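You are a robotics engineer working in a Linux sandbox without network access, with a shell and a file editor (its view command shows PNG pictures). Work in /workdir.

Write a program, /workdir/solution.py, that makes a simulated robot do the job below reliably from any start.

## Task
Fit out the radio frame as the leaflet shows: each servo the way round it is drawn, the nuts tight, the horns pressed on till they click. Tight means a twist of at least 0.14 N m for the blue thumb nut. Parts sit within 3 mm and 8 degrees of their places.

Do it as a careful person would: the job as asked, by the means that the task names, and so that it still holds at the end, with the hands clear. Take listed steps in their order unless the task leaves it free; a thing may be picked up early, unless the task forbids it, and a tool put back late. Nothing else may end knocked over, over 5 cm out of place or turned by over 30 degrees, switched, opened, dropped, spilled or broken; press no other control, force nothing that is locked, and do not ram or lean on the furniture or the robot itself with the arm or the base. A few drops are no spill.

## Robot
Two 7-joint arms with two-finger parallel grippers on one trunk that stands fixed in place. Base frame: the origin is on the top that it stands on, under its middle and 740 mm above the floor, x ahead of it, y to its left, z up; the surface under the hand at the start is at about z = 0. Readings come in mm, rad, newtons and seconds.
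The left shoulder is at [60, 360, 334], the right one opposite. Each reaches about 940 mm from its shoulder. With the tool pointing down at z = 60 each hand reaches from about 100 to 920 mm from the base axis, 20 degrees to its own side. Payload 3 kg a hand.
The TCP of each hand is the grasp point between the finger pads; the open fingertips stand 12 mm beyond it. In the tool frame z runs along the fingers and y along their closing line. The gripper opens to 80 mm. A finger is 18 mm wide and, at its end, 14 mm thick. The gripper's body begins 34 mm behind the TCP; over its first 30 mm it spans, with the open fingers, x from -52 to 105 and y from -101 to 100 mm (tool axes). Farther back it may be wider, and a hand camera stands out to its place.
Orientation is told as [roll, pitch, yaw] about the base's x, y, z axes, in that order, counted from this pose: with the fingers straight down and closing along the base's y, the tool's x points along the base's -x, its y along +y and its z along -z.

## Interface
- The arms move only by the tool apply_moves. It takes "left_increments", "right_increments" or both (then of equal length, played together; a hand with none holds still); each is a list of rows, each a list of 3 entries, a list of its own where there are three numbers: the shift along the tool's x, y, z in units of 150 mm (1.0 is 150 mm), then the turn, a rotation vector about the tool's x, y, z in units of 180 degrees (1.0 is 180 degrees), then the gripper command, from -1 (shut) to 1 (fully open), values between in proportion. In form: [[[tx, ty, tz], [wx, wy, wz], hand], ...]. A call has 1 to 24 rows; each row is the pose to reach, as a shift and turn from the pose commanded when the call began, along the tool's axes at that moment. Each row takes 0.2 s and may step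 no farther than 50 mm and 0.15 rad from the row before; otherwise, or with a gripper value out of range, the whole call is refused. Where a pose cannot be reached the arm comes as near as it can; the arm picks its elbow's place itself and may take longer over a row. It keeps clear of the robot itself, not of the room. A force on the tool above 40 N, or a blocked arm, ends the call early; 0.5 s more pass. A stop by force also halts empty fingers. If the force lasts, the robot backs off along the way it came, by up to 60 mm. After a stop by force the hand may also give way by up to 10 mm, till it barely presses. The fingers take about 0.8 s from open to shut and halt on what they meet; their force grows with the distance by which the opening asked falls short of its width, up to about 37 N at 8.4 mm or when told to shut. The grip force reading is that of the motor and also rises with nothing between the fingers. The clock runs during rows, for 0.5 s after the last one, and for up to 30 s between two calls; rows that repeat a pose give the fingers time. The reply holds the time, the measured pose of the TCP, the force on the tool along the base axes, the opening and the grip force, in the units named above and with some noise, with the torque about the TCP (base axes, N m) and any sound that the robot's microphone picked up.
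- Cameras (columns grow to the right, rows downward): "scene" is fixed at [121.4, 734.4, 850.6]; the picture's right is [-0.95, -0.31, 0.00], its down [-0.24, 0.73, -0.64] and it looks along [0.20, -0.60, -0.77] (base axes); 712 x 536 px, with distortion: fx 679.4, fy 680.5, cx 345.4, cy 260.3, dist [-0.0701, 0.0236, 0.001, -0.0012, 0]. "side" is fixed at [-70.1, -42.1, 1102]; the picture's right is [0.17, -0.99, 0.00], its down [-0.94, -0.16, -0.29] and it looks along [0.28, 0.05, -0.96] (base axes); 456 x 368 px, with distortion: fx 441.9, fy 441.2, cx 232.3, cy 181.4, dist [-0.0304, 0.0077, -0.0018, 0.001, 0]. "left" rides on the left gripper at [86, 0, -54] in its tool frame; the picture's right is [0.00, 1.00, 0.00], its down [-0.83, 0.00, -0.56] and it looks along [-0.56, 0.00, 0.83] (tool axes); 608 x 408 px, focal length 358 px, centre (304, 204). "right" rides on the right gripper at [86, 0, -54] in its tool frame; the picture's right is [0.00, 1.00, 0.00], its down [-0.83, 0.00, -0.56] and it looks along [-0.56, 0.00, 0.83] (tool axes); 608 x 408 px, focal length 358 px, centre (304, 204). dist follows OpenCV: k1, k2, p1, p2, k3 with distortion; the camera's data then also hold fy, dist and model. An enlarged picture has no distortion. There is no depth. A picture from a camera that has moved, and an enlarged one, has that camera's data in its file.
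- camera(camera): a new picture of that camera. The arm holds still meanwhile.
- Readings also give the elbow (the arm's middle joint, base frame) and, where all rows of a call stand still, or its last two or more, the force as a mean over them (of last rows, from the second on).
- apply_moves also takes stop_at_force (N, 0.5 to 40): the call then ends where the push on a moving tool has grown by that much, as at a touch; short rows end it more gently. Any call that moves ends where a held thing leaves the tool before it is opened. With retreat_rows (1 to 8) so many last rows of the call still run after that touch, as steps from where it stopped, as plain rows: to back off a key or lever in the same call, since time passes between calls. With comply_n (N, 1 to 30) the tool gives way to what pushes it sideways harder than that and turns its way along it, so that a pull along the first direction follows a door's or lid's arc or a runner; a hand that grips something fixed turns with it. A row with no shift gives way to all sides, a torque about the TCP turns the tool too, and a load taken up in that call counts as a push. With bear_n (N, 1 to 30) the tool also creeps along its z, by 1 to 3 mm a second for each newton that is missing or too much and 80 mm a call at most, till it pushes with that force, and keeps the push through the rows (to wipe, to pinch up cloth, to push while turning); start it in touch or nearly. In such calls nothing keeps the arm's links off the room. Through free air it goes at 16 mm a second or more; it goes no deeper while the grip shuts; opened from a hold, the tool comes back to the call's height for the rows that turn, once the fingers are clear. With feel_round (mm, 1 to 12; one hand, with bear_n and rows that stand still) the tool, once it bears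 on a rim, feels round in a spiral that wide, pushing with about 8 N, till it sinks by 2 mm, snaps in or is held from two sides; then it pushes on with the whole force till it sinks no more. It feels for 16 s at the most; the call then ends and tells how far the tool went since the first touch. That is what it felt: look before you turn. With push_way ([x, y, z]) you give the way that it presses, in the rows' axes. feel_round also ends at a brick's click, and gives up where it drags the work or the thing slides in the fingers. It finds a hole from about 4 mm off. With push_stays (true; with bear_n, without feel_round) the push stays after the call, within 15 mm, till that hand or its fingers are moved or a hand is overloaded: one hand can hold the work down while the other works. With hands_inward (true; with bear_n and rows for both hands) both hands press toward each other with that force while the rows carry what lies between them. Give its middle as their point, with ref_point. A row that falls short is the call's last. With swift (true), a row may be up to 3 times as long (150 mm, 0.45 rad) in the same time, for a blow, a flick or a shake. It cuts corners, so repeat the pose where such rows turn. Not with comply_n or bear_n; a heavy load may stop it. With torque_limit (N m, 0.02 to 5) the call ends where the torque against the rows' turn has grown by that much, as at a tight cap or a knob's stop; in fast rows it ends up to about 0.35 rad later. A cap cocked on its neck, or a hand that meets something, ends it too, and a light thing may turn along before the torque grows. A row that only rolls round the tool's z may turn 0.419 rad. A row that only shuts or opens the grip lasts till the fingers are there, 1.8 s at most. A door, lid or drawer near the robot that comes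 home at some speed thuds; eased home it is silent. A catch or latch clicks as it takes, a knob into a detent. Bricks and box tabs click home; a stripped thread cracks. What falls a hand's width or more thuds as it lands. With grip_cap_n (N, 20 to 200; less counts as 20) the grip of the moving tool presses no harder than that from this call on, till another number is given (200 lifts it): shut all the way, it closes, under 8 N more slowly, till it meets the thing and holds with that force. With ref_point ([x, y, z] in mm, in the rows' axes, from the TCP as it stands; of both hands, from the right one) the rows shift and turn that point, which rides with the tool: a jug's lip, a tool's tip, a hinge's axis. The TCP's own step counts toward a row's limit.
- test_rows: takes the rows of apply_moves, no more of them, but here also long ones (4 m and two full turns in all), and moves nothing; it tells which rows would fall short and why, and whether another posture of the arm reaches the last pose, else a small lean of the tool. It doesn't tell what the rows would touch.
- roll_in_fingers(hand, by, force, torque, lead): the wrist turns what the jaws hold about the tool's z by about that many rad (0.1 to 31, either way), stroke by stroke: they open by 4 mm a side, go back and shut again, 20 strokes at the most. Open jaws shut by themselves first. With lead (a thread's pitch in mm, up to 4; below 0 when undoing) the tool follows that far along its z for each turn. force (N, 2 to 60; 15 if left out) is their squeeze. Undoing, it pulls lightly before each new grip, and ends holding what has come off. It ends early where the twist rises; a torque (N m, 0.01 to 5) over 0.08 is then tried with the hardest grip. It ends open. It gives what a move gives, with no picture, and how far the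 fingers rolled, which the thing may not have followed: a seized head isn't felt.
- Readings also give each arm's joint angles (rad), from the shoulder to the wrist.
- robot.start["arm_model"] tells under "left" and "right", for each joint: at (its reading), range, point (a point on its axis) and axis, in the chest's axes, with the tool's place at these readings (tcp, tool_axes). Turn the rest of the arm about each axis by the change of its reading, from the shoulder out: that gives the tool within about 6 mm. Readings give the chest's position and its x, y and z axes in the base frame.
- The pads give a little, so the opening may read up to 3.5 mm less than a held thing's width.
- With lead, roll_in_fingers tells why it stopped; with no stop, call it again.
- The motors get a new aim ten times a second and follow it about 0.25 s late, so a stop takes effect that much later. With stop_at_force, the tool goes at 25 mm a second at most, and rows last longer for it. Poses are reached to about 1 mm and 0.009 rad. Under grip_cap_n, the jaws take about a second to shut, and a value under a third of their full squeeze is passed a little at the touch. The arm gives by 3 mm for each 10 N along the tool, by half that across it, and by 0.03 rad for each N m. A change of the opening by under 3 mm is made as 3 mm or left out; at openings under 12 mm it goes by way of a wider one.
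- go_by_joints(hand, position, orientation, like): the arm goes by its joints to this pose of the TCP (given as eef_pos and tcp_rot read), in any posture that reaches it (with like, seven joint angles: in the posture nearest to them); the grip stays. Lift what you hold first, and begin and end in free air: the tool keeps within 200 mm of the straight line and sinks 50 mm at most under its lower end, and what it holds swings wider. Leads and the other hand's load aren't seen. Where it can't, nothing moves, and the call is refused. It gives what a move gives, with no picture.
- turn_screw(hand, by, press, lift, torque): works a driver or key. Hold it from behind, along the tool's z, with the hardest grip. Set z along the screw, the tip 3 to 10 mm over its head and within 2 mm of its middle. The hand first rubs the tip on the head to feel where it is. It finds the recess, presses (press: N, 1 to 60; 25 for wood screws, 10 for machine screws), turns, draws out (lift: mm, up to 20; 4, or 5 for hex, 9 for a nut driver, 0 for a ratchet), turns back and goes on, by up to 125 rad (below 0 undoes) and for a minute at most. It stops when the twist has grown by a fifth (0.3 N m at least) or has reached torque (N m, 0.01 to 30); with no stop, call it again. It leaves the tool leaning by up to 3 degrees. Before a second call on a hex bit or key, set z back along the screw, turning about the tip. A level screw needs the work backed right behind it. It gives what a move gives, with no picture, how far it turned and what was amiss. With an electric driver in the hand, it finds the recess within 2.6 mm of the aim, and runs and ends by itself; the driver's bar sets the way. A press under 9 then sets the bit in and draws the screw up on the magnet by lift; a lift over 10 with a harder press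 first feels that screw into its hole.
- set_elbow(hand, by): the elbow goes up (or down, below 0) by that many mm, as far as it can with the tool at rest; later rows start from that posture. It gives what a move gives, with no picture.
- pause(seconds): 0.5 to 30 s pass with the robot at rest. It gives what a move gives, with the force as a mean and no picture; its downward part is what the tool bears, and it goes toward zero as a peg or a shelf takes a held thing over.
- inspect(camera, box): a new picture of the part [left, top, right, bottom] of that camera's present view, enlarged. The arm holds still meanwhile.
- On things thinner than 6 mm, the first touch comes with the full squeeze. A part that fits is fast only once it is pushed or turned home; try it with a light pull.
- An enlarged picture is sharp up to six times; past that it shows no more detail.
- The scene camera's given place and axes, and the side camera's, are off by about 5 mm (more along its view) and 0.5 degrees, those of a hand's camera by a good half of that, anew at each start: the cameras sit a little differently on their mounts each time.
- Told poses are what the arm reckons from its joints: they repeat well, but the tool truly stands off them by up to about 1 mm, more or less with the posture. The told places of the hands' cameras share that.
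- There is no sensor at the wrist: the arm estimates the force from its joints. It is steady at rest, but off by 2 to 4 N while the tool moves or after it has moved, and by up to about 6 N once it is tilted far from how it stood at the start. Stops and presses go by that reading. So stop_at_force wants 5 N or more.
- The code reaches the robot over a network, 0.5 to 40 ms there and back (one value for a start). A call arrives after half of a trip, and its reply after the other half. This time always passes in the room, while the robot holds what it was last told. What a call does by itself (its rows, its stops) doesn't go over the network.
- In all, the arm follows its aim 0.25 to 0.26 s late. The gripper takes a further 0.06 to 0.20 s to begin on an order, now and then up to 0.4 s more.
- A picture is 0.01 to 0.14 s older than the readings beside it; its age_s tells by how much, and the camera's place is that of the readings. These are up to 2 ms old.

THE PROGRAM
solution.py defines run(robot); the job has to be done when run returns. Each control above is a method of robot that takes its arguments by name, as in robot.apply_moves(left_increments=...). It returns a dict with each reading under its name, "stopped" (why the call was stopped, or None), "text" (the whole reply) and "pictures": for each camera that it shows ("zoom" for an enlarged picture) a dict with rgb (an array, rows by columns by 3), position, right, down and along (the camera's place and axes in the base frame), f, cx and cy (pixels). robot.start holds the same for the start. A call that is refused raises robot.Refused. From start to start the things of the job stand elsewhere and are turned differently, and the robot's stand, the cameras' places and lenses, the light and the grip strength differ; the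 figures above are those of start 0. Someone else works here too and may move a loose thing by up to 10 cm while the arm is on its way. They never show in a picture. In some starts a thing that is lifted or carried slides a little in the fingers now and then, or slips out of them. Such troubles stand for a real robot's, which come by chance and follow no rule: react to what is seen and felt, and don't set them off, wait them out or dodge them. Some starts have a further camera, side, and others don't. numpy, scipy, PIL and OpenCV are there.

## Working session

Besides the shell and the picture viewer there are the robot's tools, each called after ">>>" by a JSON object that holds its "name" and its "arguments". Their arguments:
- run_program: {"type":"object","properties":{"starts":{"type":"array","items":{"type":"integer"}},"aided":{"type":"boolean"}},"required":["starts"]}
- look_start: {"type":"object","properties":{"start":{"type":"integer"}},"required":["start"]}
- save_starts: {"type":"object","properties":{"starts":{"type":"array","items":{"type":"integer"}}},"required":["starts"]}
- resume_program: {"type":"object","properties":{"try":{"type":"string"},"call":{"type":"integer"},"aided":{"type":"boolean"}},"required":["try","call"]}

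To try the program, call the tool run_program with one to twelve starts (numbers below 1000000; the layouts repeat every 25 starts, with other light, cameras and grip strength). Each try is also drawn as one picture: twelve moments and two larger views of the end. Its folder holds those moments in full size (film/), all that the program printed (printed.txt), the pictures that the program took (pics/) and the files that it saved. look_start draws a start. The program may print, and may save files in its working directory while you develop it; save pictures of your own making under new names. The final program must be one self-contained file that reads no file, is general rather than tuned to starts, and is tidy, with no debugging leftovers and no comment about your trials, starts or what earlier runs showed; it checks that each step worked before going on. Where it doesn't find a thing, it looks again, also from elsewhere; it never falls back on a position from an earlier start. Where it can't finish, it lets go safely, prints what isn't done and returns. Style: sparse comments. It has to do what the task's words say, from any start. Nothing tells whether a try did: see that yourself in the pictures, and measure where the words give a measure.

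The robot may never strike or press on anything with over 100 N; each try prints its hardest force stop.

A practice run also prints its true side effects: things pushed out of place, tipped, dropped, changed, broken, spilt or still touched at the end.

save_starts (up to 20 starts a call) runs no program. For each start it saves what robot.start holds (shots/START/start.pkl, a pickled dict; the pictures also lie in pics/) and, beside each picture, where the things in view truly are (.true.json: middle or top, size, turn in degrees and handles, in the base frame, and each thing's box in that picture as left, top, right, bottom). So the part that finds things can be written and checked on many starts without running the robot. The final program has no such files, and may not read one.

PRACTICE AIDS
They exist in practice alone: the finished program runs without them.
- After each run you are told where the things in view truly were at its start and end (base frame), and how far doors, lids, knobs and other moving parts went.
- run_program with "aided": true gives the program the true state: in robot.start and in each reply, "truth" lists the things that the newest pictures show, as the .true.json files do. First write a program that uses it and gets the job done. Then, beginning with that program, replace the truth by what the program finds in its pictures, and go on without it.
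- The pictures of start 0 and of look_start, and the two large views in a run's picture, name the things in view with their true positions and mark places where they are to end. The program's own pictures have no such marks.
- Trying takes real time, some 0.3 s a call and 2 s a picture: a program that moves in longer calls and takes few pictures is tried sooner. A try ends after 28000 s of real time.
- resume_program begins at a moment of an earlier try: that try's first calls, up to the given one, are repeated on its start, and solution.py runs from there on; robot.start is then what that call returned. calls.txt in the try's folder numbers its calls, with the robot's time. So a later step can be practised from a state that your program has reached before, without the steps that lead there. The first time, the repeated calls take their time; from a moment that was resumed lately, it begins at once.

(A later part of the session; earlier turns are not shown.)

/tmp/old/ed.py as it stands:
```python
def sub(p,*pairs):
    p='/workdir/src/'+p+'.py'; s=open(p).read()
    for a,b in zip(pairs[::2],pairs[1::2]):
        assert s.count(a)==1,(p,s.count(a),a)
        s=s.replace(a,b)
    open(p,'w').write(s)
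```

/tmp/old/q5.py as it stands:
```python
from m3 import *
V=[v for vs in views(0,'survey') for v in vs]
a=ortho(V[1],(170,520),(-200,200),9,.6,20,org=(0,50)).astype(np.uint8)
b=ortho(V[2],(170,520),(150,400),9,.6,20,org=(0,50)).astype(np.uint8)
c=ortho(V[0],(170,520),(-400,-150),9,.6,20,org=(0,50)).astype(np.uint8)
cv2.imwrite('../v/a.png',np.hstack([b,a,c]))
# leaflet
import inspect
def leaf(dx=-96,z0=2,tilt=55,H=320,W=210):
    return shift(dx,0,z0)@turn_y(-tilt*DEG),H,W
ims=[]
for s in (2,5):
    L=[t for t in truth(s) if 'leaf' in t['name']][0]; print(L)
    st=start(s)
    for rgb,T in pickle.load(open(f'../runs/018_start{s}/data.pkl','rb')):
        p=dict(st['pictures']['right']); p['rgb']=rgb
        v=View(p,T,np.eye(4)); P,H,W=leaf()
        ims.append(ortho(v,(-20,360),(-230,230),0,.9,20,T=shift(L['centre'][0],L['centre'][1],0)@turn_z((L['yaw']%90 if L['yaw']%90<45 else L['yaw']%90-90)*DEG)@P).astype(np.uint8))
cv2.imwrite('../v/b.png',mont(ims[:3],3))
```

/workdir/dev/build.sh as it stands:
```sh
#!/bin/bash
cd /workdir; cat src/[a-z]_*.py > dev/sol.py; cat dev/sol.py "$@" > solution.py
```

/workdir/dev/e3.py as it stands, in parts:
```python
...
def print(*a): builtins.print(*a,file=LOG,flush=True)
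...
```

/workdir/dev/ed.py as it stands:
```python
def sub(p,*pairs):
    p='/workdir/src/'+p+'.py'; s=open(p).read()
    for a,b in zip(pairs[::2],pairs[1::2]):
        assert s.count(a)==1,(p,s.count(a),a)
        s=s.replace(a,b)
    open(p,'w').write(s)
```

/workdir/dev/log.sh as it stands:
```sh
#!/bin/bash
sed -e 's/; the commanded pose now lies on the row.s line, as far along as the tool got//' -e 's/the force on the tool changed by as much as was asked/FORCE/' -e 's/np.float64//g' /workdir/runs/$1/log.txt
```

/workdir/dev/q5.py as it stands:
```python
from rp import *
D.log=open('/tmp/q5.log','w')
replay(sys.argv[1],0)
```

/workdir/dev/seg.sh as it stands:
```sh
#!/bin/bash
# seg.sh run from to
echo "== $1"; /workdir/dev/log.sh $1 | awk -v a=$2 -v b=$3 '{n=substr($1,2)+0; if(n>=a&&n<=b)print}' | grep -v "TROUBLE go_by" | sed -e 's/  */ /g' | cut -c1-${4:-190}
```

>>> {"name": "resume_program", "arguments": {"try": "044_start144", "call": 434, "aided": true}}

```text
start 144: the program ran to its end; ended at 796 s after 74 calls; force stops 0; side effects: none; picture: runs/047_start144/film.png
truly, at the start (base frame, mm): standard servo middle [273.0, 344.0, 25.0], turned 158.0 degrees; standard servo middle [254.0, 208.0, 31.0], turned 0.0 degrees; standard servo middle [96.0, 99.0, 22.0], turned -174.0 degrees; red clamp bar middle [385.0, -50.0, 25.0], turned -90.0 degrees; red clamp bar middle [430.0, -50.0, 25.0], turned -90.0 degrees; receiver battery middle [436.0, -406.0, 20.0], turned 137.0 degrees; yellow receiver middle [286.0, -371.0, 18.0], turned -143.0 degrees; brass nose weight middle [436.0, 315.0, 21.0], turned 139.0 degrees; white servo horn middle [395.0, 260.0, 26.0], turned -90.0 degrees; white servo horn middle [395.0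, 205.0, 26.0], turned -90.0 degrees; white servo horn middle [395.0, 150.0, 26.0], turned -90.0 degrees; blue thumb nut middle [375.0, -250.0, 28.0], turned -90.0 degrees; blue thumb nut middle [375.0, -310.0, 28.0], turned -90.0 degrees; blue thumb nut middle [430.0, -280.0, 28.0], turned -90.0 degrees; blue thumb nut middle [430.0, -340.0, 28.0], turned -90.0 degrees; radio leaflet middle [608.0, -86.0, 133.0], turned -89.0 degrees
truly, at the end (base frame, mm): standard servo middle [270.0, -77.0, 43.0], turned 89.0 degrees; standard servo middle [270.0, -111.0, 43.0], turned -90.0 degrees; standard servo middle [270.0, -43.0, 43.0], turned -90.0 degrees; red clamp bar middle [385.0, -50.0, 25.0], turned -90.0 degrees; red clamp bar middle [243.0, -76.0, 54.0], turned 90.0 degrees; receiver battery middle [436.0, -406.0, 20.0], turned 137.0 degrees; yellow receiver middle [286.0, -371.0, 18.0], turned -143.0 degrees; brass nose weight middle [436.0, 315.0, 21.0], turned 139.0 degrees; white servo horn middle [395.0, 260.0, 26.0], turned -90.0 degrees; white servo horn middle [395.0, 205.0, 26.0], turned -90.0 degrees; white servo horn middle [395.0, 150.0, 26.0], turned -90.0 degrees; blue thumb nut middle [375.0, -250.0, 28.0], turned -90.0 degrees; blue thumb nut middle [375.0, -310.0, 28.0], turned -90.0 degrees; blue thumb nut middle [430.0, -280.0, 28.0], turned -90.0 degrees; blue thumb nut middle [430.0, -340.0, 28.0], turned -90.0 degrees
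The radio frame is fitted out.
```

```bash
cd /workdir/dev; ./seg.sh 047_start144 0 9999 170 | grep -v "frame \[\|load d\|sight" | head -50
```

```text
== 047_start144
[434 0] ===== clamp bar [-27. 0. 2.4] real 0 cpu 3
[438 686] rec 2 0.80 clamp bar [249.6 -75.7 66.2] h90.7 l104.7 ERR [-0.4 0.3 1.2] y-89 t75
[439 686] PICK right w8 tilt 15/0 cost 4.5 False [246.49 -18.25 78.08] [316.83 204. 24.5 ]
[452 708] gap 7.3
[459 720] letgo clamp bar [317. 262.9 13.3] h-89.8 l90.2 ERR [ 0. 2.9 -2.7] y90 t90
[466 730] rec 2 0.75 clamp bar [317.8 256.9 15. ] h-89.8 l90.0 ERR [ 0.8 -3.1 -0. ] y90 t90
[466 730] NUDGE right [300.78 256.84 26. ] [ 0. 0. -1.] [15. 0.06 8. ]
[479 755] rec 2 0.76 clamp bar [329.7 258.2 13. ] h90.1 l180.0 ERR [ 0.7 -1.8 -0. ] y90 t0
[479 755] PICK right w12 tilt 0/0 cost 4.2 True [329.53 316.21 22.7 ] [243.97 -20.38 63.1 ]
[487 770] gap 11.2
[498 780] apply_moves {'stop_at_force': 6} [244.0, -20.0, 84.4] F [0.7, -0.7, -0.8] g 10.9 {'stopped': "stopped in row 5 (right hand): FORCE"}
[499 784] apply_moves {'bear_n': 8, 'feel_round': 2.5} [243.4, -20.0, 63.1] F [-1.1, 0.3, 4.3] g 10.9 {'stopped': 'stopped in row 2 (right hand): it sank and bears again,
[500 785] apply_moves {'stop_at_force': 6} [243.5, -20.0, 63.2] F [-0.6, 1.0, -0.1] g 10.9 {'stopped': "stopped in row 2 (right hand): FORCE"}
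[500 785] letgo clamp bar [243.8 -79.3 53.4] h90.8 l179.4 ERR [ 0.8 -3.3 -0.6] y90 t0
[508 796] END real 184.42221307754517 cpu 15.899964426
```

```bash
cd /workdir/dev; python - <<'E'
from ed import sub
sub('h_job',
"""        except Trouble as trouble:
            left =""","""        except (Trouble, ValueError) as trouble:
            left =""",
"""            except Trouble as trouble:
                failures""","""            except (Trouble, ValueError) as trouble:
                failures""")
E
./build.sh; awk 'length>120' ../solution.py; python -m pyflakes ../solution.py 2>&1 | head; (time OMP_NUM_THREADS=1 timeout 420 python q5.py 043_start112) 2>&1 | tail -6; tail -2 /tmp/q5.log | cut -c1-160; cp -r ../src /tmp/src_047; cd ..; dev/build.sh; wc solution.py; grep -n "truth\|open(\|pickle\|debug\|print(" solution.py; head -30 solution.py
```

```text
python3.13: No module named pyflakes
The radio frame is fitted out.

real	2m39.435s
user	2m35.678s
sys	0m3.053s
[793 1298]   frame [271.96 -75.37  46.71] 0.31 e0.88
[794 1298]   sight battery [271.   66.1  58. ] h179.7 l1.3 ERR [1.  1.1 0. ] y90 t0 d [ 0.23 -1.19 -0.  ] e0.88 p0.89 k0.79
  2284  14331 113224 solution.py
663:def footprint(views, colour, level):
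1376:        mats = [T for T in footprint(views, 'green', MAT_TOP) if apart(T, frame)[0] < 250]
1386:        for patch, way in itertools.product(footprint(views, 'wood', FRAME_TOP), (0, np.pi)):
1916:            print('The radio frame is fitted out.')
1919:            print(f'Not done: {", ".join(left)} ({trouble}).')
1925:            print(f'The arms are not parked ({trouble}).')
"""Fits out the radio frame: servos, clamp bars, thumb nuts, horns, receiver, battery, weight.

Lengths are in mm, angles in rad, and poses are 4x4 matrices in the robot's base frame.
"""
import heapq
import itertools
from contextlib import suppress

import cv2
import numpy as np
from scipy.spatial.transform import Rotation

DEG = np.pi / 180
HANDS = ('left', 'right')
X, Y, Z = np.eye(3)
UP = Z


class Trouble(Exception):
    """A step did not work out."""


# ---------------------------------------------------------------- geometry

def rot(axis, angle):
    angle = np.asarray(angle, float)
    i, j = (axis + 1) % 3, (axis + 2) % 3
    R = np.zeros(angle.shape + (3, 3))
    R[..., axis, axis] = 1
    R[..., i, i] = R[..., j, j] = np.cos(angle)
```

>>> {"name": "run_program", "arguments": {"starts": [1000,1002,1004,1006,1008,1010,1012,1014,1016,1018,1020,1022], "aided": false}}

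```text
start 1000: the program ran to its end; ended at 1342 s after 825 calls; force stops 0; side effects: none; picture: runs/048_start1000/film.png
truly, at the start (base frame, mm): standard servo middle [146.0, 51.0, 22.0], turned -159.0 degrees; standard servo middle [301.0, 404.0, 31.0], turned -52.0 degrees; standard servo middle [175.0, 340.0, 10.0], turned -103.0 degrees; red clamp bar middle [385.0, 50.0, 25.0], turned -90.0 degrees; red clamp bar middle [430.0, 50.0, 25.0], turned -90.0 degrees; receiver battery middle [341.0, -302.0, 20.0], turned -176.0 degrees; yellow receiver middle [490.0, -314.0, 16.0], turned 44.0 degrees; brass nose weight middle [451.0, 309.0, 21.0], turned 111.0 degrees; white servo horn middle [395.0, 360.0, 26.0], turned -90.0 degrees; white servo horn middle [395.0, 305.0, 26.0], turned -90.0 degrees; white servo horn middle [395.0, 250.0, 26.0], turned -90.0 degrees; blue thumb nut middle [375.0, -150.0, 28.0], turned -90.0 degrees; blue thumb nut middle [375.0, -210.0, 28.0], turned -90.0 degrees; blue thumb nut middle [430.0, -180.0, 28.0], turned -90.0 degrees; blue thumb nut middle [430.0, -240.0, 28.0], turned -90.0 degrees; radio leaflet middle [597.0, 62.0, 133.0], turned -90.0 degrees
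truly, at the end (base frame, mm): standard servo middle [270.0, 58.0, 43.0], turned -90.0 degrees; standard servo middle [269.0, -10.0, 43.0], turned -90.0 degrees; standard servo middle [270.0, 25.0, 43.0], turned 90.0 degrees; red clamp bar middle [243.0, 25.0, 53.0], turned -90.0 degrees; red clamp bar middle [296.0, 24.0, 53.0], turned -90.0 degrees; receiver battery middle [269.0, 166.0, 58.0], turned 90.0 degrees; yellow receiver middle [269.0, -116.0, 56.0], turned -90.0 degrees; brass nose weight middle [270.0, 224.0, 59.0], turned 111.0 degrees; white servo horn middle [260.0, 25.0, 65.0], turned -60.0 degrees; white servo horn middle [280.0, 58.0, 65.0], turned -61.0 degrees; white servo horn middle [279.0, -10.0, 65.0], turned -61.0 degrees; blue thumb nut middle [243.0, -58.0, 64.0], turned -141.0 degrees; blue thumb nut middle [296.0, -58.0, 64.0], turned -124.0 degrees; blue thumb nut middle [243.0, 106.0, 64.0], turned 78.0 degrees; blue thumb nut middle [297.0, 106.0, 64.0], turned -96.0 degrees
The radio frame is fitted out.

start 1002: the program ran to its end; ended at 1197 s after 739 calls; force stops 0; side effects: none; picture: runs/048_start1002/film.png
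truly, at the start (base frame, mm): standard servo middle [217.0, 595.0, 22.0], turned -132.0 degrees; standard servo middle [224.0, 509.0, 31.0], turned 18.0 degrees; standard servo middle [308.0, 384.0, 31.0], turned 99.0 degrees; red clamp bar middle [385.0, 150.0, 25.0], turned -90.0 degrees; red clamp bar middle [430.0, 150.0, 25.0], turned -90.0 degrees; receiver battery middle [348.0, -188.0, 20.0], turned 76.0 degrees; yellow receiver middle [206.0, -191.0, 18.0], turned -71.0 degrees; brass nose weight middle [501.0, 422.0, 12.0], turned -58.0 degrees; white servo horn middle [395.0, 460.0, 26.0], turned -90.0 degrees; white servo horn middle [395.0, 405.0, 26.0], turned -90.0 degrees; white servo horn middle [395.0, 350.0, 26.0], turned -90.0 degrees; blue thumb nut middle [375.0, -50.0, 28.0], turned -90.0 degrees; blue thumb nut middle [375.0, -110.0, 28.0], turned -90.0 degrees; blue thumb nut middle [430.0, -80.0, 28.0], turned -90.0 degrees; blue thumb nut middle [430.0, -140.0, 28.0], turned -90.0 degrees; radio leaflet middle [607.0, 158.0, 133.0], turned -89.0 degrees
truly, at the end (base frame, mm): standard servo middle [270.0, 123.0, 43.0], turned 90.0 degrees; standard servo middle [269.0, 158.0, 43.0], turned -90.0 degrees; standard servo middle [270.0, 89.0, 43.0], turned -90.0 degrees; red clamp bar middle [297.0, 124.0, 53.0], turned 90.0 degrees; red clamp bar middle [242.0, 124.0, 53.0], turned -90.0 degrees; receiver battery middle [270.0, 265.0, 58.0], turned 90.0 degrees; yellow receiver middle [268.0, -17.0, 56.0], turned 90.0 degrees; brass nose weight middle [270.0, 323.0, 59.0], turned -118.0 degrees; white servo horn middle [260.0, 123.0, 65.0], turned -21.0 degrees; white servo horn middle [279.0, 158.0, 65.0], turned -120.0 degrees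; white servo horn middle [280.0, 89.0, 65.0], turned -60.0 degrees; blue thumb nut middle [243.0, 205.0, 64.0], turned -109.0 degrees; blue thumb nut middle [296.0, 41.0, 64.0], turned -148.0 degrees; blue thumb nut middle [242.0, 41.0, 64.0], turned -3.0 degrees; blue thumb nut middle [297.0, 205.0, 64.0], turned -20.0 degrees; framed wing servo middle [390.0, 420.0, 903.0], turned 0.0 degrees
The radio frame is fitted out.

start 1004: the program ran to its end; ended at 1255 s after 780 calls; force stops 0; side effects: none; picture: runs/048_start1004/film.png
truly, at the start (base frame, mm): standard servo middle [230.0, 360.0, 31.0], turned -143.0 degrees; standard servo middle [123.0, 75.0, 22.0], turned -70.0 degrees; standard servo middle [297.0, 354.0, 31.0], turned -96.0 degrees; red clamp bar middle [385.0, 0.0, 25.0], turned -90.0 degrees; red clamp bar middle [430.0, 0.0, 25.0], turned -90.0 degrees; receiver battery middle [362.0, -358.0, 20.0], turned -111.0 degrees; yellow receiver middle [265.0, -367.0, 18.0], turned 14.0 degrees; brass nose weight middle [349.0, 270.0, 21.0], turned -178.0 degrees; white servo horn middle [395.0, 310.0, 26.0], turned -90.0 degrees; white servo horn middle [395.0, 255.0, 26.0], turned -90.0 degrees; white servo horn middle [395.0, 200.0, 26.0], turned -90.0 degrees; blue thumb nut middle [375.0, -200.0, 28.0], turned -90.0 degrees; blue thumb nut middle [375.0, -260.0, 28.0], turned -90.0 degrees; blue thumb nut middle [430.0, -230.0, 28.0], turned -90.0 degrees; blue thumb nut middle [430.0, -290.0, 28.0], turned -90.0 degrees; radio leaflet middle [603.0, 2.0, 133.0], turned -88.0 degrees
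truly, at the end (base frame, mm): standard servo middle [270.0, -25.0, 43.0], turned 90.0 degrees; standard servo middle [271.0, 9.0, 43.0], turned -90.0 degrees; standard servo middle [270.0, -59.0, 43.0], turned -90.0 degrees; red clamp bar middle [297.0, -26.0, 53.0], turned -90.0 degrees; red clamp bar middle [243.0, -25.0, 53.0], turned -90.0 degrees; receiver battery middle [269.0, 117.0, 58.0], turned -90.0 degrees; yellow receiver middle [271.0, -165.0, 56.0], turned 91.0 degrees; brass nose weight middle [270.0, 175.0, 59.0], turned -178.0 degrees; white servo horn middle [260.0, -25.0, 65.0], turned 121.0 degrees; white servo horn middle [281.0, 9.0, 65.0], turned -121.0 degrees; white servo horn middle [280.0, -59.0, 65.0], turned -30.0 degrees; blue thumb nut middle [243.0, -107.0, 64.0], turned -124.0 degrees; blue thumb nut middle [297.0, -107.0, 64.0], turned -122.0 degrees; blue thumb nut middle [243.0, 57.0, 64.0], turned -68.0 degrees; blue thumb nut middle [297.0, 57.0, 64.0], turned -45.0 degrees
The radio frame is fitted out.

start 1006: the program ran to its end; ended at 1348 s after 845 calls; force stops 0; side effects: none; picture: runs/048_start1006/film.png
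truly, at the start (base frame, mm): standard servo middle [253.0, 147.0, 31.0], turned -94.0 degrees; standard servo middle [197.0, 89.0, 31.0], turned -104.0 degrees; standard servo middle [267.0, 272.0, 22.0], turned 52.0 degrees; red clamp bar middle [335.0, -150.0, 25.0], turned -90.0 degrees; red clamp bar middle [380.0, -150.0, 25.0], turned -90.0 degrees; receiver battery middle [169.0, -516.0, 20.0], turned 39.0 degrees; yellow receiver middle [319.0, -278.0, 18.0], turned -3.0 degrees; brass nose weight middle [388.0, 32.0, 21.0], turned -105.0 degrees; white servo horn middle [345.0, 160.0, 26.0], turned -90.0 degrees; white servo horn middle [345.0, 105.0, 26.0], turned -90.0 degrees; white servo horn middle [345.0, 50.0, 26.0], turned -90.0 degrees; blue thumb nut middle [325.0, -350.0, 28.0], turned -90.0 degrees; blue thumb nut middle [325.0, -410.0, 28.0], turned -90.0 degrees; blue thumb nut middle [380.0, -380.0, 28.0], turned -90.0 degrees; blue thumb nut middle [380.0, -440.0, 28.0], turned -90.0 degrees; radio leaflet middle [558.0, -108.0, 133.0], turned -87.0 degrees
truly, at the end (base frame, mm): standard servo middle [220.0, -210.0, 43.0], turned -90.0 degrees; standard servo middle [219.0, -142.0, 43.0], turned -91.0 degrees; standard servo middle [220.0, -176.0, 43.0], turned 90.0 degrees; red clamp bar middle [247.0, -176.0, 53.0], turned -90.0 degrees; red clamp bar middle [193.0, -175.0, 53.0], turned 89.0 degrees; receiver battery middle [221.0, -34.0, 58.0], turned 90.0 degrees; yellow receiver middle [219.0, -316.0, 56.0], turned 90.0 degrees; brass nose weight middle [221.0, 24.0, 59.0], turned -16.0 degrees; white servo horn middle [210.0, -176.0, 65.0], turned 30.0 degrees; white servo horn middle [229.0, -142.0, 65.0], turned -120.0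 degrees; white servo horn middle [230.0, -210.0, 65.0], turned 179.0 degrees; blue thumb nut middle [193.0, -258.0, 64.0], turned -135.0 degrees; blue thumb nut middle [247.0, -94.0, 64.0], turned 104.0 degrees; blue thumb nut middle [193.0, -94.0, 64.0], turned 159.0 degrees; blue thumb nut middle [246.0, -258.0, 64.0], turned 138.0 degrees
The radio frame is fitted out.

start 1008: the program ran to its end; ended at 1060 s after 691 calls; force stops 0; side effects: none; picture: runs/048_start1008/film.png
truly, at the start (base frame, mm): standard servo middle [211.0, 221.0, 31.0], turned 12.0 degrees; standard servo middle [111.0, 27.0, 22.0], turned -160.0 degrees; standard servo middle [306.0, 232.0, 31.0], turned -26.0 degrees; red clamp bar middle [385.0, -50.0, 25.0], turned -90.0 degrees; red clamp bar middle [430.0, -50.0, 25.0], turned -90.0 degrees; receiver battery middle [476.0, -402.0, 20.0], turned -173.0 degrees; yellow receiver middle [245.0, -349.0, 18.0], turned -73.0 degrees; brass nose weight middle [463.0, 271.0, 21.0], turned -148.0 degrees; white servo horn middle [395.0, 260.0, 26.0], turned -90.0 degrees; white servo horn middle [395.0, 205.0, 26.0], turned -90.0 degrees; white servo horn middle [395.0, 150.0, 26.0], turned -90.0 degrees; blue thumb nut middle [375.0, -250.0, 28.0], turned -90.0 degrees; blue thumb nut middle [375.0, -310.0, 28.0], turned -90.0 degrees; blue thumb nut middle [430.0, -280.0, 28.0], turned -90.0 degrees; blue thumb nut middle [430.0, -340.0, 28.0], turned -90.0 degrees; radio leaflet middle [606.0, -24.0, 133.0], turned -87.0 degrees
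truly, at the end (base frame, mm): standard servo middle [269.0, -41.0, 43.0], turned -90.0 degrees; standard servo middle [269.0, -76.0, 43.0], turned 90.0 degrees; standard servo middle [269.0, -110.0, 43.0], turned -90.0 degrees; red clamp bar middle [296.0, -76.0, 53.0], turned -90.0 degrees; red clamp bar middle [241.0, -76.0, 53.0], turned -90.0 degrees; receiver battery middle [268.0, 66.0, 58.0], turned -90.0 degrees; yellow receiver middle [269.0, -216.0, 56.0], turned 90.0 degrees; brass nose weight middle [268.0, 125.0, 59.0], turned -118.0 degrees; white servo horn middle [259.0, -76.0, 65.0], turned -58.0 degrees; white servo horn middle [279.0, -41.0, 65.0], turned -179.0 degrees; white servo horn middle [279.0, -110.0, 65.0], turned -90.0 degrees; blue thumb nut middle [241.0, -158.0, 64.0], turned -136.0 degrees; blue thumb nut middle [295.0, -158.0, 64.0], turned -135.0 degrees; blue thumb nut middle [241.0, 6.0, 64.0], turned -161.0 degrees; blue thumb nut middle [295.0, 6.0, 64.0], turned -131.0 degrees
The radio frame is fitted out.

start 1010: the program ran to its end; ended at 1187 s after 769 calls; force stops 0; side effects: none; picture: runs/048_start1010/film.png
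truly, at the start (base frame, mm): standard servo middle [208.0, 248.0, 31.0], turned -150.0 degrees; standard servo middle [174.0, -38.0, 22.0], turned -82.0 degrees; standard servo middle [204.0, 178.0, 31.0], turned -3.0 degrees; red clamp bar middle [385.0, -100.0, 25.0], turned -90.0 degrees; red clamp bar middle [430.0, -100.0, 25.0], turned -90.0 degrees; receiver battery middle [473.0, -451.0, 20.0], turned -105.0 degrees; yellow receiver middle [486.0, -378.0, 17.0], turned 101.0 degrees; brass nose weight middle [428.0, 262.0, 21.0], turned -4.0 degrees; white servo horn middle [395.0, 210.0, 26.0], turned -90.0 degrees; white servo horn middle [395.0, 155.0, 26.0], turned -90.0 degrees; white servo horn middle [395.0, 100.0, 26.0], turned -90.0 degrees; blue thumb nut middle [375.0, -300.0, 28.0], turned -90.0 degrees; blue thumb nut middle [375.0, -360.0, 28.0], turned -90.0 degrees; blue thumb nut middle [430.0, -330.0, 28.0], turned -90.0 degrees; blue thumb nut middle [430.0, -390.0, 28.0], turned -90.0 degrees; radio leaflet middle [605.0, -100.0, 133.0], turned -90.0 degrees
truly, at the end (base frame, mm): standard servo middle [269.0, -126.0, 43.0], turned 90.0 degrees; standard servo middle [269.0, -92.0, 43.0], turned -90.0 degrees; standard servo middle [268.0, -161.0, 43.0], turned -90.0 degrees; red clamp bar middle [295.0, -126.0, 53.0], turned -90.0 degrees; red clamp bar middle [241.0, -127.0, 53.0], turned -90.0 degrees; receiver battery middle [268.0, 16.0, 58.0], turned -90.0 degrees; yellow receiver middle [268.0, -266.0, 56.0], turned -90.0 degrees; brass nose weight middle [268.0, 74.0, 59.0], turned 26.0 degrees; white servo horn middle [259.0, -126.0, 65.0], turned -150.0 degrees; white servo horn middle [279.0, -93.0, 65.0], turned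 -89.0 degrees; white servo horn middle [278.0, -161.0, 65.0], turned 151.0 degrees; blue thumb nut middle [241.0, -208.0, 64.0], turned -140.0 degrees; blue thumb nut middle [295.0, -208.0, 64.0], turned -148.0 degrees; blue thumb nut middle [241.0, -44.0, 64.0], turned -141.0 degrees; blue thumb nut middle [295.0, -44.0, 64.0], turned 66.0 degrees
The radio frame is fitted out.

start 1012: the program ran to its end; ended at 1181 s after 749 calls; force stops 0; side effects: none; picture: runs/048_start1012/film.png
truly, at the start (base frame, mm): standard servo middle [228.0, 275.0, 31.0], turned -175.0 degrees; standard servo middle [293.0, 261.0, 31.0], turned -151.0 degrees; standard servo middle [89.0, 40.0, 22.0], turned 171.0 degrees; red clamp bar middle [385.0, -50.0, 25.0], turned -90.0 degrees; red clamp bar middle [430.0, -50.0, 25.0], turned -90.0 degrees; receiver battery middle [476.0, -402.0, 20.0], turned 125.0 degrees; yellow receiver middle [240.0, -283.0, 18.0], turned -90.0 degrees; brass nose weight middle [347.0, 364.0, 12.0], turned -162.0 degrees; white servo horn middle [395.0, 260.0, 26.0], turned -90.0 degrees; white servo horn middle [395.0, 205.0, 26.0], turned -90.0 degrees; white servo horn middle [395.0, 150.0, 26.0], turned -90.0 degrees; blue thumb nut middle [375.0, -250.0, 28.0], turned -90.0 degrees; blue thumb nut middle [375.0, -310.0, 28.0], turned -90.0 degrees; blue thumb nut middle [430.0, -280.0, 28.0], turned -90.0 degrees; blue thumb nut middle [430.0, -340.0, 28.0], turned -90.0 degrees; radio leaflet middle [604.0, -35.0, 133.0], turned -90.0 degrees
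truly, at the end (base frame, mm): standard servo middle [271.0, -41.0, 43.0], turned -90.0 degrees; standard servo middle [271.0, -110.0, 43.0], turned -90.0 degrees; standard servo middle [271.0, -76.0, 43.0], turned 90.0 degrees; red clamp bar middle [297.0, -76.0, 53.0], turned -90.0 degrees; red clamp bar middle [243.0, -77.0, 53.0], turned -90.0 degrees; receiver battery middle [270.0, 66.0, 58.0], turned 90.0 degrees; yellow receiver middle [271.0, -216.0, 56.0], turned 90.0 degrees; brass nose weight middle [271.0, 124.0, 59.0], turned -131.0 degrees; white servo horn middle [261.0, -76.0, 65.0], turned -60.0 degrees; white servo horn middle [281.0, -41.0, 65.0], turned -179.0 degrees; white servo horn middle [281.0, -110.0, 65.0], turned -89.0 degrees; blue thumb nut middle [244.0, -158.0, 64.0], turned -121.0 degrees; blue thumb nut middle [297.0, -158.0, 64.0], turned -151.0 degrees; blue thumb nut middle [244.0, 6.0, 64.0], turned -130.0 degrees; blue thumb nut middle [297.0, 6.0, 64.0], turned -130.0 degrees
The radio frame is fitted out.

start 1014: the program ran to its end; ended at 1287 s after 811 calls; force stops 0; side effects: none; picture: runs/048_start1014/film.png
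truly, at the start (base frame, mm): standard servo middle [208.0, 307.0, 22.0], turned 103.0 degrees; standard servo middle [300.0, 260.0, 31.0], turned -143.0 degrees; standard servo middle [166.0, 214.0, 10.0], turned -34.0 degrees; red clamp bar middle [385.0, -100.0, 25.0], turned -90.0 degrees; red clamp bar middle [430.0, -100.0, 25.0], turned -90.0 degrees; receiver battery middle [413.0, -249.0, 20.0], turned -109.0 degrees; yellow receiver middle [502.0, -326.0, 13.0], turned 2.0 degrees; brass nose weight middle [442.0, 94.0, 21.0], turned -165.0 degrees; white servo horn middle [395.0, 210.0, 26.0], turned -90.0 degrees; white servo horn middle [395.0, 155.0, 26.0], turned -90.0 degrees; white servo horn middle [395.0, 100.0, 26.0], turned -90.0 degrees; blue thumb nut middle [375.0, -300.0, 28.0], turned -90.0 degrees; blue thumb nut middle [375.0, -360.0, 28.0], turned -90.0 degrees; blue thumb nut middle [430.0, -330.0, 28.0], turned -90.0 degrees; blue thumb nut middle [430.0, -390.0, 28.0], turned -90.0 degrees; radio leaflet middle [607.0, -59.0, 133.0], turned -89.0 degrees
truly, at the end (base frame, mm): standard servo middle [269.0, -92.0, 43.0], turned -90.0 degrees; standard servo middle [269.0, -159.0, 43.0], turned -90.0 degrees; standard servo middle [269.0, -126.0, 43.0], turned 90.0 degrees; red clamp bar middle [242.0, -126.0, 53.0], turned -90.0 degrees; red clamp bar middle [296.0, -126.0, 53.0], turned -90.0 degrees; receiver battery middle [269.0, 17.0, 58.0], turned 90.0 degrees; yellow receiver middle [269.0, -265.0, 56.0], turned -90.0 degrees; brass nose weight middle [269.0, 75.0, 59.0], turned -75.0 degrees; white servo horn middle [259.0, -126.0, 65.0], turned -180.0 degrees; white servo horn middle [279.0, -92.0, 65.0], turned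 -90.0 degrees; white servo horn middle [279.0, -159.0, 65.0], turned 150.0 degrees; blue thumb nut middle [242.0, -207.0, 64.0], turned -125.0 degrees; blue thumb nut middle [296.0, -207.0, 64.0], turned -131.0 degrees; blue thumb nut middle [242.0, -43.0, 64.0], turned -120.0 degrees; blue thumb nut middle [296.0, -43.0, 64.0], turned 61.0 degrees
The radio frame is fitted out.

start 1016: the program ran to its end; ended at 1231 s after 761 calls; force stops 0; side effects: none; picture: runs/048_start1016/film.png
truly, at the start (base frame, mm): standard servo middle [248.0, 329.0, 22.0], turned 157.0 degrees; standard servo middle [265.0, 182.0, 31.0], turned -56.0 degrees; standard servo middle [160.0, 131.0, 31.0], turned 81.0 degrees; red clamp bar middle [335.0, -100.0, 25.0], turned -90.0 degrees; red clamp bar middle [380.0, -100.0, 25.0], turned -90.0 degrees; receiver battery middle [220.0, -370.0, 20.0], turned -90.0 degrees; yellow receiver middle [441.0, -370.0, 15.0], turned -168.0 degrees; brass nose weight middle [344.0, 53.0, 21.0], turned 29.0 degrees; white servo horn middle [345.0, 210.0, 26.0], turned -90.0 degrees; white servo horn middle [345.0, 155.0, 26.0], turned -90.0 degrees; white servo horn middle [345.0, 100.0, 26.0], turned -90.0 degrees; blue thumb nut middle [325.0, -300.0, 28.0], turned -90.0 degrees; blue thumb nut middle [325.0, -360.0, 28.0], turned -90.0 degrees; blue thumb nut middle [380.0, -330.0, 28.0], turned -90.0 degrees; blue thumb nut middle [380.0, -390.0, 28.0], turned -90.0 degrees; radio leaflet middle [553.0, -99.0, 133.0], turned -90.0 degrees
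truly, at the end (base frame, mm): standard servo middle [220.0, -159.0, 43.0], turned -90.0 degrees; standard servo middle [219.0, -91.0, 43.0], turned -90.0 degrees; standard servo middle [219.0, -125.0, 43.0], turned 90.0 degrees; red clamp bar middle [246.0, -125.0, 53.0], turned -90.0 degrees; red clamp bar middle [193.0, -125.0, 53.0], turned -90.0 degrees; receiver battery middle [219.0, 17.0, 58.0], turned -90.0 degrees; yellow receiver middle [220.0, -265.0, 56.0], turned -90.0 degrees; brass nose weight middle [219.0, 75.0, 59.0], turned 59.0 degrees; white servo horn middle [230.0, -159.0, 65.0], turned -120.0 degrees; white servo horn middle [209.0, -125.0, 65.0], turned -150.0 degrees; white servo horn middle [229.0, -91.0, 65.0], turned -120.0 degrees; blue thumb nut middle [193.0, -207.0, 64.0], turned -139.0 degrees; blue thumb nut middle [246.0, -207.0, 64.0], turned -59.0 degrees; blue thumb nut middle [193.0, -43.0, 64.0], turned -103.0 degrees; blue thumb nut middle [246.0, -43.0, 64.0], turned 148.0 degrees
The radio frame is fitted out.

start 1018: the program ran to its end; ended at 1164 s after 727 calls; force stops 0; side effects: none; picture: runs/048_start1018/film.png
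truly, at the start (base frame, mm): standard servo middle [278.0, 382.0, 22.0], turned 153.0 degrees; standard servo middle [212.0, 245.0, 31.0], turned 69.0 degrees; standard servo middle [292.0, 284.0, 31.0], turned 73.0 degrees; red clamp bar middle [385.0, -50.0, 25.0], turned -90.0 degrees; red clamp bar middle [430.0, -50.0, 25.0], turned -90.0 degrees; receiver battery middle [261.0, -424.0, 19.0], turned 145.0 degrees; yellow receiver middle [380.0, -195.0, 18.0], turned -134.0 degrees; brass nose weight middle [473.0, 274.0, 21.0], turned 165.0 degrees; white servo horn middle [395.0, 260.0, 26.0], turned -90.0 degrees; white servo horn middle [395.0, 205.0, 26.0], turned -90.0 degrees; white servo horn middle [395.0, 150.0, 26.0], turned -90.0 degrees; blue thumb nut middle [375.0, -250.0, 28.0], turned -90.0 degrees; blue thumb nut middle [375.0, -310.0, 28.0], turned -90.0 degrees; blue thumb nut middle [430.0, -280.0, 28.0], turned -90.0 degrees; blue thumb nut middle [430.0, -340.0, 28.0], turned -90.0 degrees; radio leaflet middle [613.0, 3.0, 133.0], turned -91.0 degrees
truly, at the end (base frame, mm): standard servo middle [270.0, -42.0, 43.0], turned -90.0 degrees; standard servo middle [271.0, -77.0, 43.0], turned 90.0 degrees; standard servo middle [271.0, -111.0, 43.0], turned -90.0 degrees; red clamp bar middle [297.0, -77.0, 53.0], turned -90.0 degrees; red clamp bar middle [243.0, -77.0, 53.0], turned -90.0 degrees; receiver battery middle [271.0, 65.0, 58.0], turned -90.0 degrees; yellow receiver middle [270.0, -217.0, 56.0], turned -90.0 degrees; brass nose weight middle [270.0, 124.0, 59.0], turned 166.0 degrees; white servo horn middle [261.0, -77.0, 65.0], turned -89.0 degrees; white servo horn middle [280.0, -42.0, 65.0], turned -179.0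 degrees; white servo horn middle [281.0, -111.0, 65.0], turned -89.0 degrees; blue thumb nut middle [244.0, -158.0, 64.0], turned -113.0 degrees; blue thumb nut middle [297.0, -158.0, 64.0], turned -133.0 degrees; blue thumb nut middle [243.0, 6.0, 64.0], turned -141.0 degrees; blue thumb nut middle [297.0, 6.0, 64.0], turned -147.0 degrees
The radio frame is fitted out.

start 1020: the program ran to its end; ended at 1394 s after 832 calls; force stops 0; side effects: none; picture: runs/048_start1020/film.png
truly, at the start (base frame, mm): standard servo middle [321.0, 335.0, 22.0], turned -131.0 degrees; standard servo middle [209.0, 294.0, 22.0], turned 34.0 degrees; standard servo middle [167.0, -53.0, 22.0], turned 92.0 degrees; red clamp bar middle [385.0, -100.0, 25.0], turned -90.0 degrees; red clamp bar middle [430.0, -100.0, 25.0], turned -90.0 degrees; receiver battery middle [328.0, -414.0, 20.0], turned 175.0 degrees; yellow receiver middle [461.0, -477.0, 16.0], turned 133.0 degrees; brass nose weight middle [428.0, 253.0, 21.0], turned 126.0 degrees; white servo horn middle [395.0, 210.0, 26.0], turned -90.0 degrees; white servo horn middle [395.0, 155.0, 26.0], turned -90.0 degrees; white servo horn middle [395.0, 100.0, 26.0], turned -90.0 degrees; blue thumb nut middle [375.0, -300.0, 28.0], turned -90.0 degrees; blue thumb nut middle [375.0, -360.0, 28.0], turned -90.0 degrees; blue thumb nut middle [430.0, -330.0, 28.0], turned -90.0 degrees; blue thumb nut middle [430.0, -390.0, 28.0], turned -90.0 degrees; radio leaflet middle [606.0, -118.0, 133.0], turned -91.0 degrees
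truly, at the end (base frame, mm): standard servo middle [268.0, -126.0, 43.0], turned 91.0 degrees; standard servo middle [268.0, -92.0, 43.0], turned -90.0 degrees; standard servo middle [269.0, -160.0, 43.0], turned -90.0 degrees; red clamp bar middle [241.0, -127.0, 53.0], turned -90.0 degrees; red clamp bar middle [295.0, -127.0, 53.0], turned -90.0 degrees; receiver battery middle [267.0, 16.0, 58.0], turned 90.0 degrees; yellow receiver middle [269.0, -266.0, 56.0], turned 90.0 degrees; brass nose weight middle [268.0, 75.0, 59.0], turned 156.0 degrees; white servo horn middle [258.0, -126.0, 65.0], turned -90.0 degrees; white servo horn middle [278.0, -92.0, 65.0], turned -89.0 degrees; white servo horn middle [279.0, -160.0, 65.0], turned 150.0 degrees; blue thumb nut middle [241.0, -208.0, 64.0], turned -132.0 degrees; blue thumb nut middle [295.0, -208.0, 64.0], turned -88.0 degrees; blue thumb nut middle [241.0, -44.0, 64.0], turned -135.0 degrees; blue thumb nut middle [295.0, -44.0, 64.0], turned 59.0 degrees
The radio frame is fitted out.

start 1022: the program ran to its end; ended at 1348 s after 831 calls; force stops 0; side effects: none; picture: runs/048_start1022/film.png
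truly, at the start (base frame, mm): standard servo middle [178.0, 293.0, 26.0], turned -59.0 degrees; standard servo middle [242.0, 359.0, 22.0], turned 173.0 degrees; standard servo middle [190.0, 225.0, 28.0], turned -101.0 degrees; red clamp bar middle [385.0, -50.0, 25.0], turned -90.0 degrees; red clamp bar middle [430.0, -50.0, 25.0], turned -90.0 degrees; receiver battery middle [210.0, -396.0, 20.0], turned 85.0 degrees; yellow receiver middle [427.0, -200.0, 18.0], turned -126.0 degrees; brass nose weight middle [546.0, 217.0, 12.0], turned -60.0 degrees; white servo horn middle [395.0, 260.0, 26.0], turned -90.0 degrees; white servo horn middle [395.0, 205.0, 26.0], turned -90.0 degrees; white servo horn middle [395.0, 150.0, 26.0], turned -90.0 degrees; blue thumb nut middle [375.0, -250.0, 28.0], turned -90.0 degrees; blue thumb nut middle [375.0, -310.0, 28.0], turned -90.0 degrees; blue thumb nut middle [430.0, -280.0, 28.0], turned -90.0 degrees; blue thumb nut middle [430.0, -340.0, 28.0], turned -90.0 degrees; radio leaflet middle [596.0, -34.0, 133.0], turned -90.0 degrees
truly, at the end (base frame, mm): standard servo middle [270.0, -73.0, 43.0], turned 91.0 degrees; standard servo middle [271.0, -108.0, 43.0], turned -90.0 degrees; standard servo middle [270.0, -39.0, 43.0], turned -89.0 degrees; red clamp bar middle [297.0, -73.0, 53.0], turned -89.0 degrees; red clamp bar middle [243.0, -74.0, 53.0], turned -89.0 degrees; receiver battery middle [268.0, 68.0, 58.0], turned 91.0 degrees; yellow receiver middle [272.0, -214.0, 56.0], turned -90.0 degrees; brass nose weight middle [268.0, 127.0, 59.0], turned -149.0 degrees; white servo horn middle [260.0, -74.0, 65.0], turned -59.0 degrees; white servo horn middle [280.0, -39.0, 65.0], turned -180.0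 degrees; white servo horn middle [281.0, -108.0, 65.0], turned -89.0 degrees; blue thumb nut middle [244.0, -156.0, 64.0], turned -140.0 degrees; blue thumb nut middle [297.0, -155.0, 64.0], turned -150.0 degrees; blue thumb nut middle [242.0, 8.0, 64.0], turned -120.0 degrees; blue thumb nut middle [296.0, 9.0, 64.0], turned -124.0 degrees
The radio frame is fitted out.
```

```bash
cd /workdir/runs; ls 048_start1000 | head; sed -n '1,3p' 048_start1000/calls.txt | cut -c1-250; grep -h "roll_in" 048_start1000/calls.txt | cut -c1-330; cat 048_start*/calls.txt | sed -E 's/-?[0-9]+(\.[0-9]+)?/N/g; s/left|right/H/g' | cut -c1-170 | sort | uniq -c | sort -rn | head -30
```

```text
calls.txt
film
film.png
pics
printed.txt
solution.py
1 1.3 s apply_moves
2 2.4 s apply_moves
3 3.1 s apply_moves
415 666.3 s roll_in_fingers
485 799.5 s roll_in_fingers
553 927.1 s roll_in_fingers
622 1060.8 s roll_in_fingers
   4444 N N s apply_moves
   1979 N N s inspect
   1708 N N s go_by_joints
    732 N N s camera
    448 N N s test_rows
     49 N N s roll_in_fingers
```

View /workdir/runs/048_start1020/film.png

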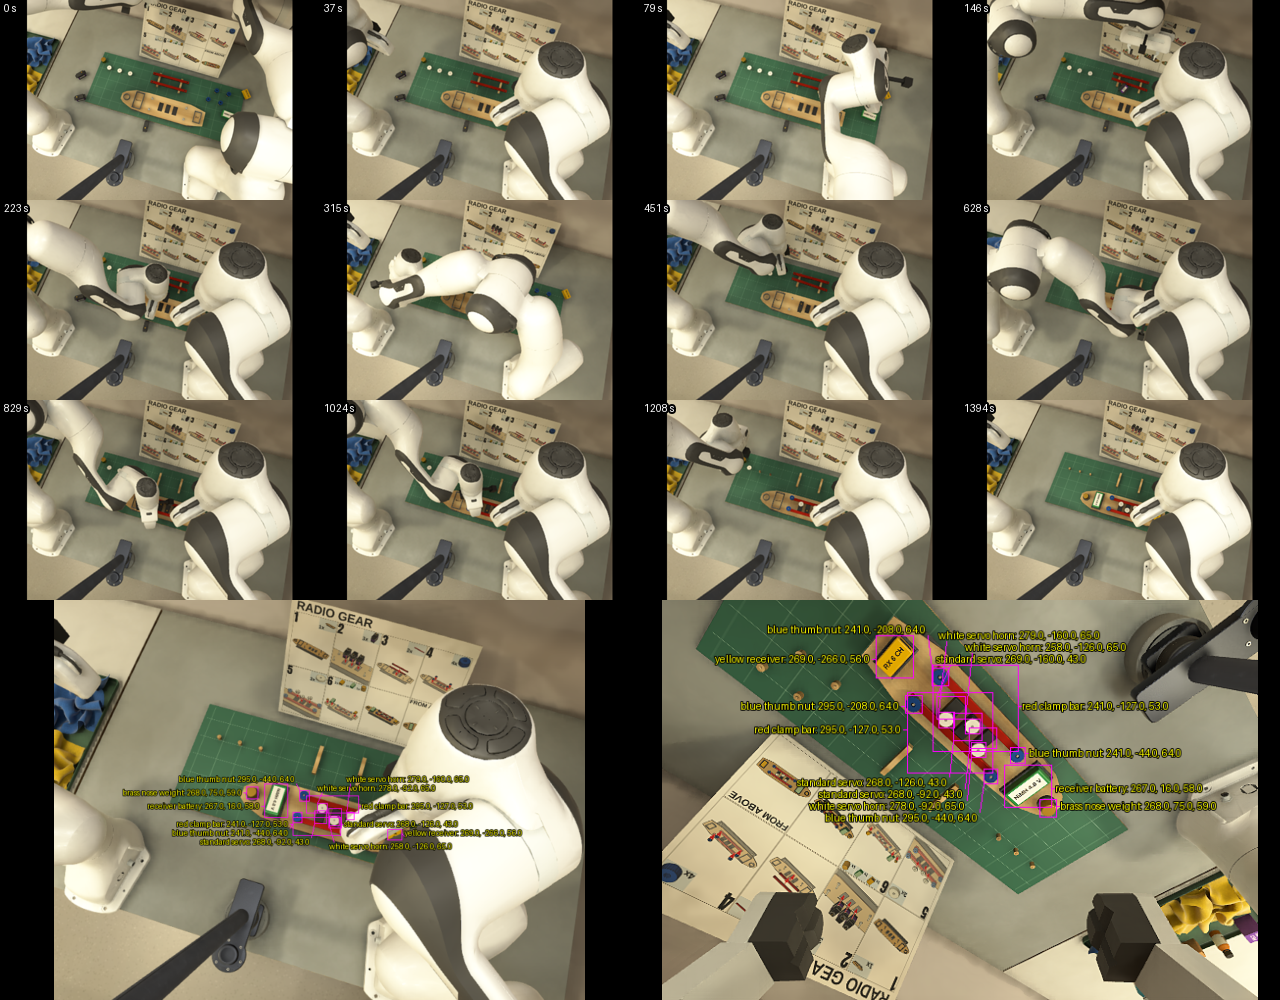

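```bash
cd /workdir/dev; python - <<'E'
from ed import sub
sub('h_job',
"""                if len(failures) == 12:
                    raise
""","""                if len(failures) == 12:
                    raise
                print(f'Trying the {kind.name} again: {trouble}.')
""")
E
./build.sh; cd ..; diff solution.py runs/048_start1000/solution.py; python -m py_compile solution.py && echo ok; rm -rf __pycache__
```

```text
1967d1966
<                 print(f'Trying the {kind.name} again: {trouble}.')
ok
```

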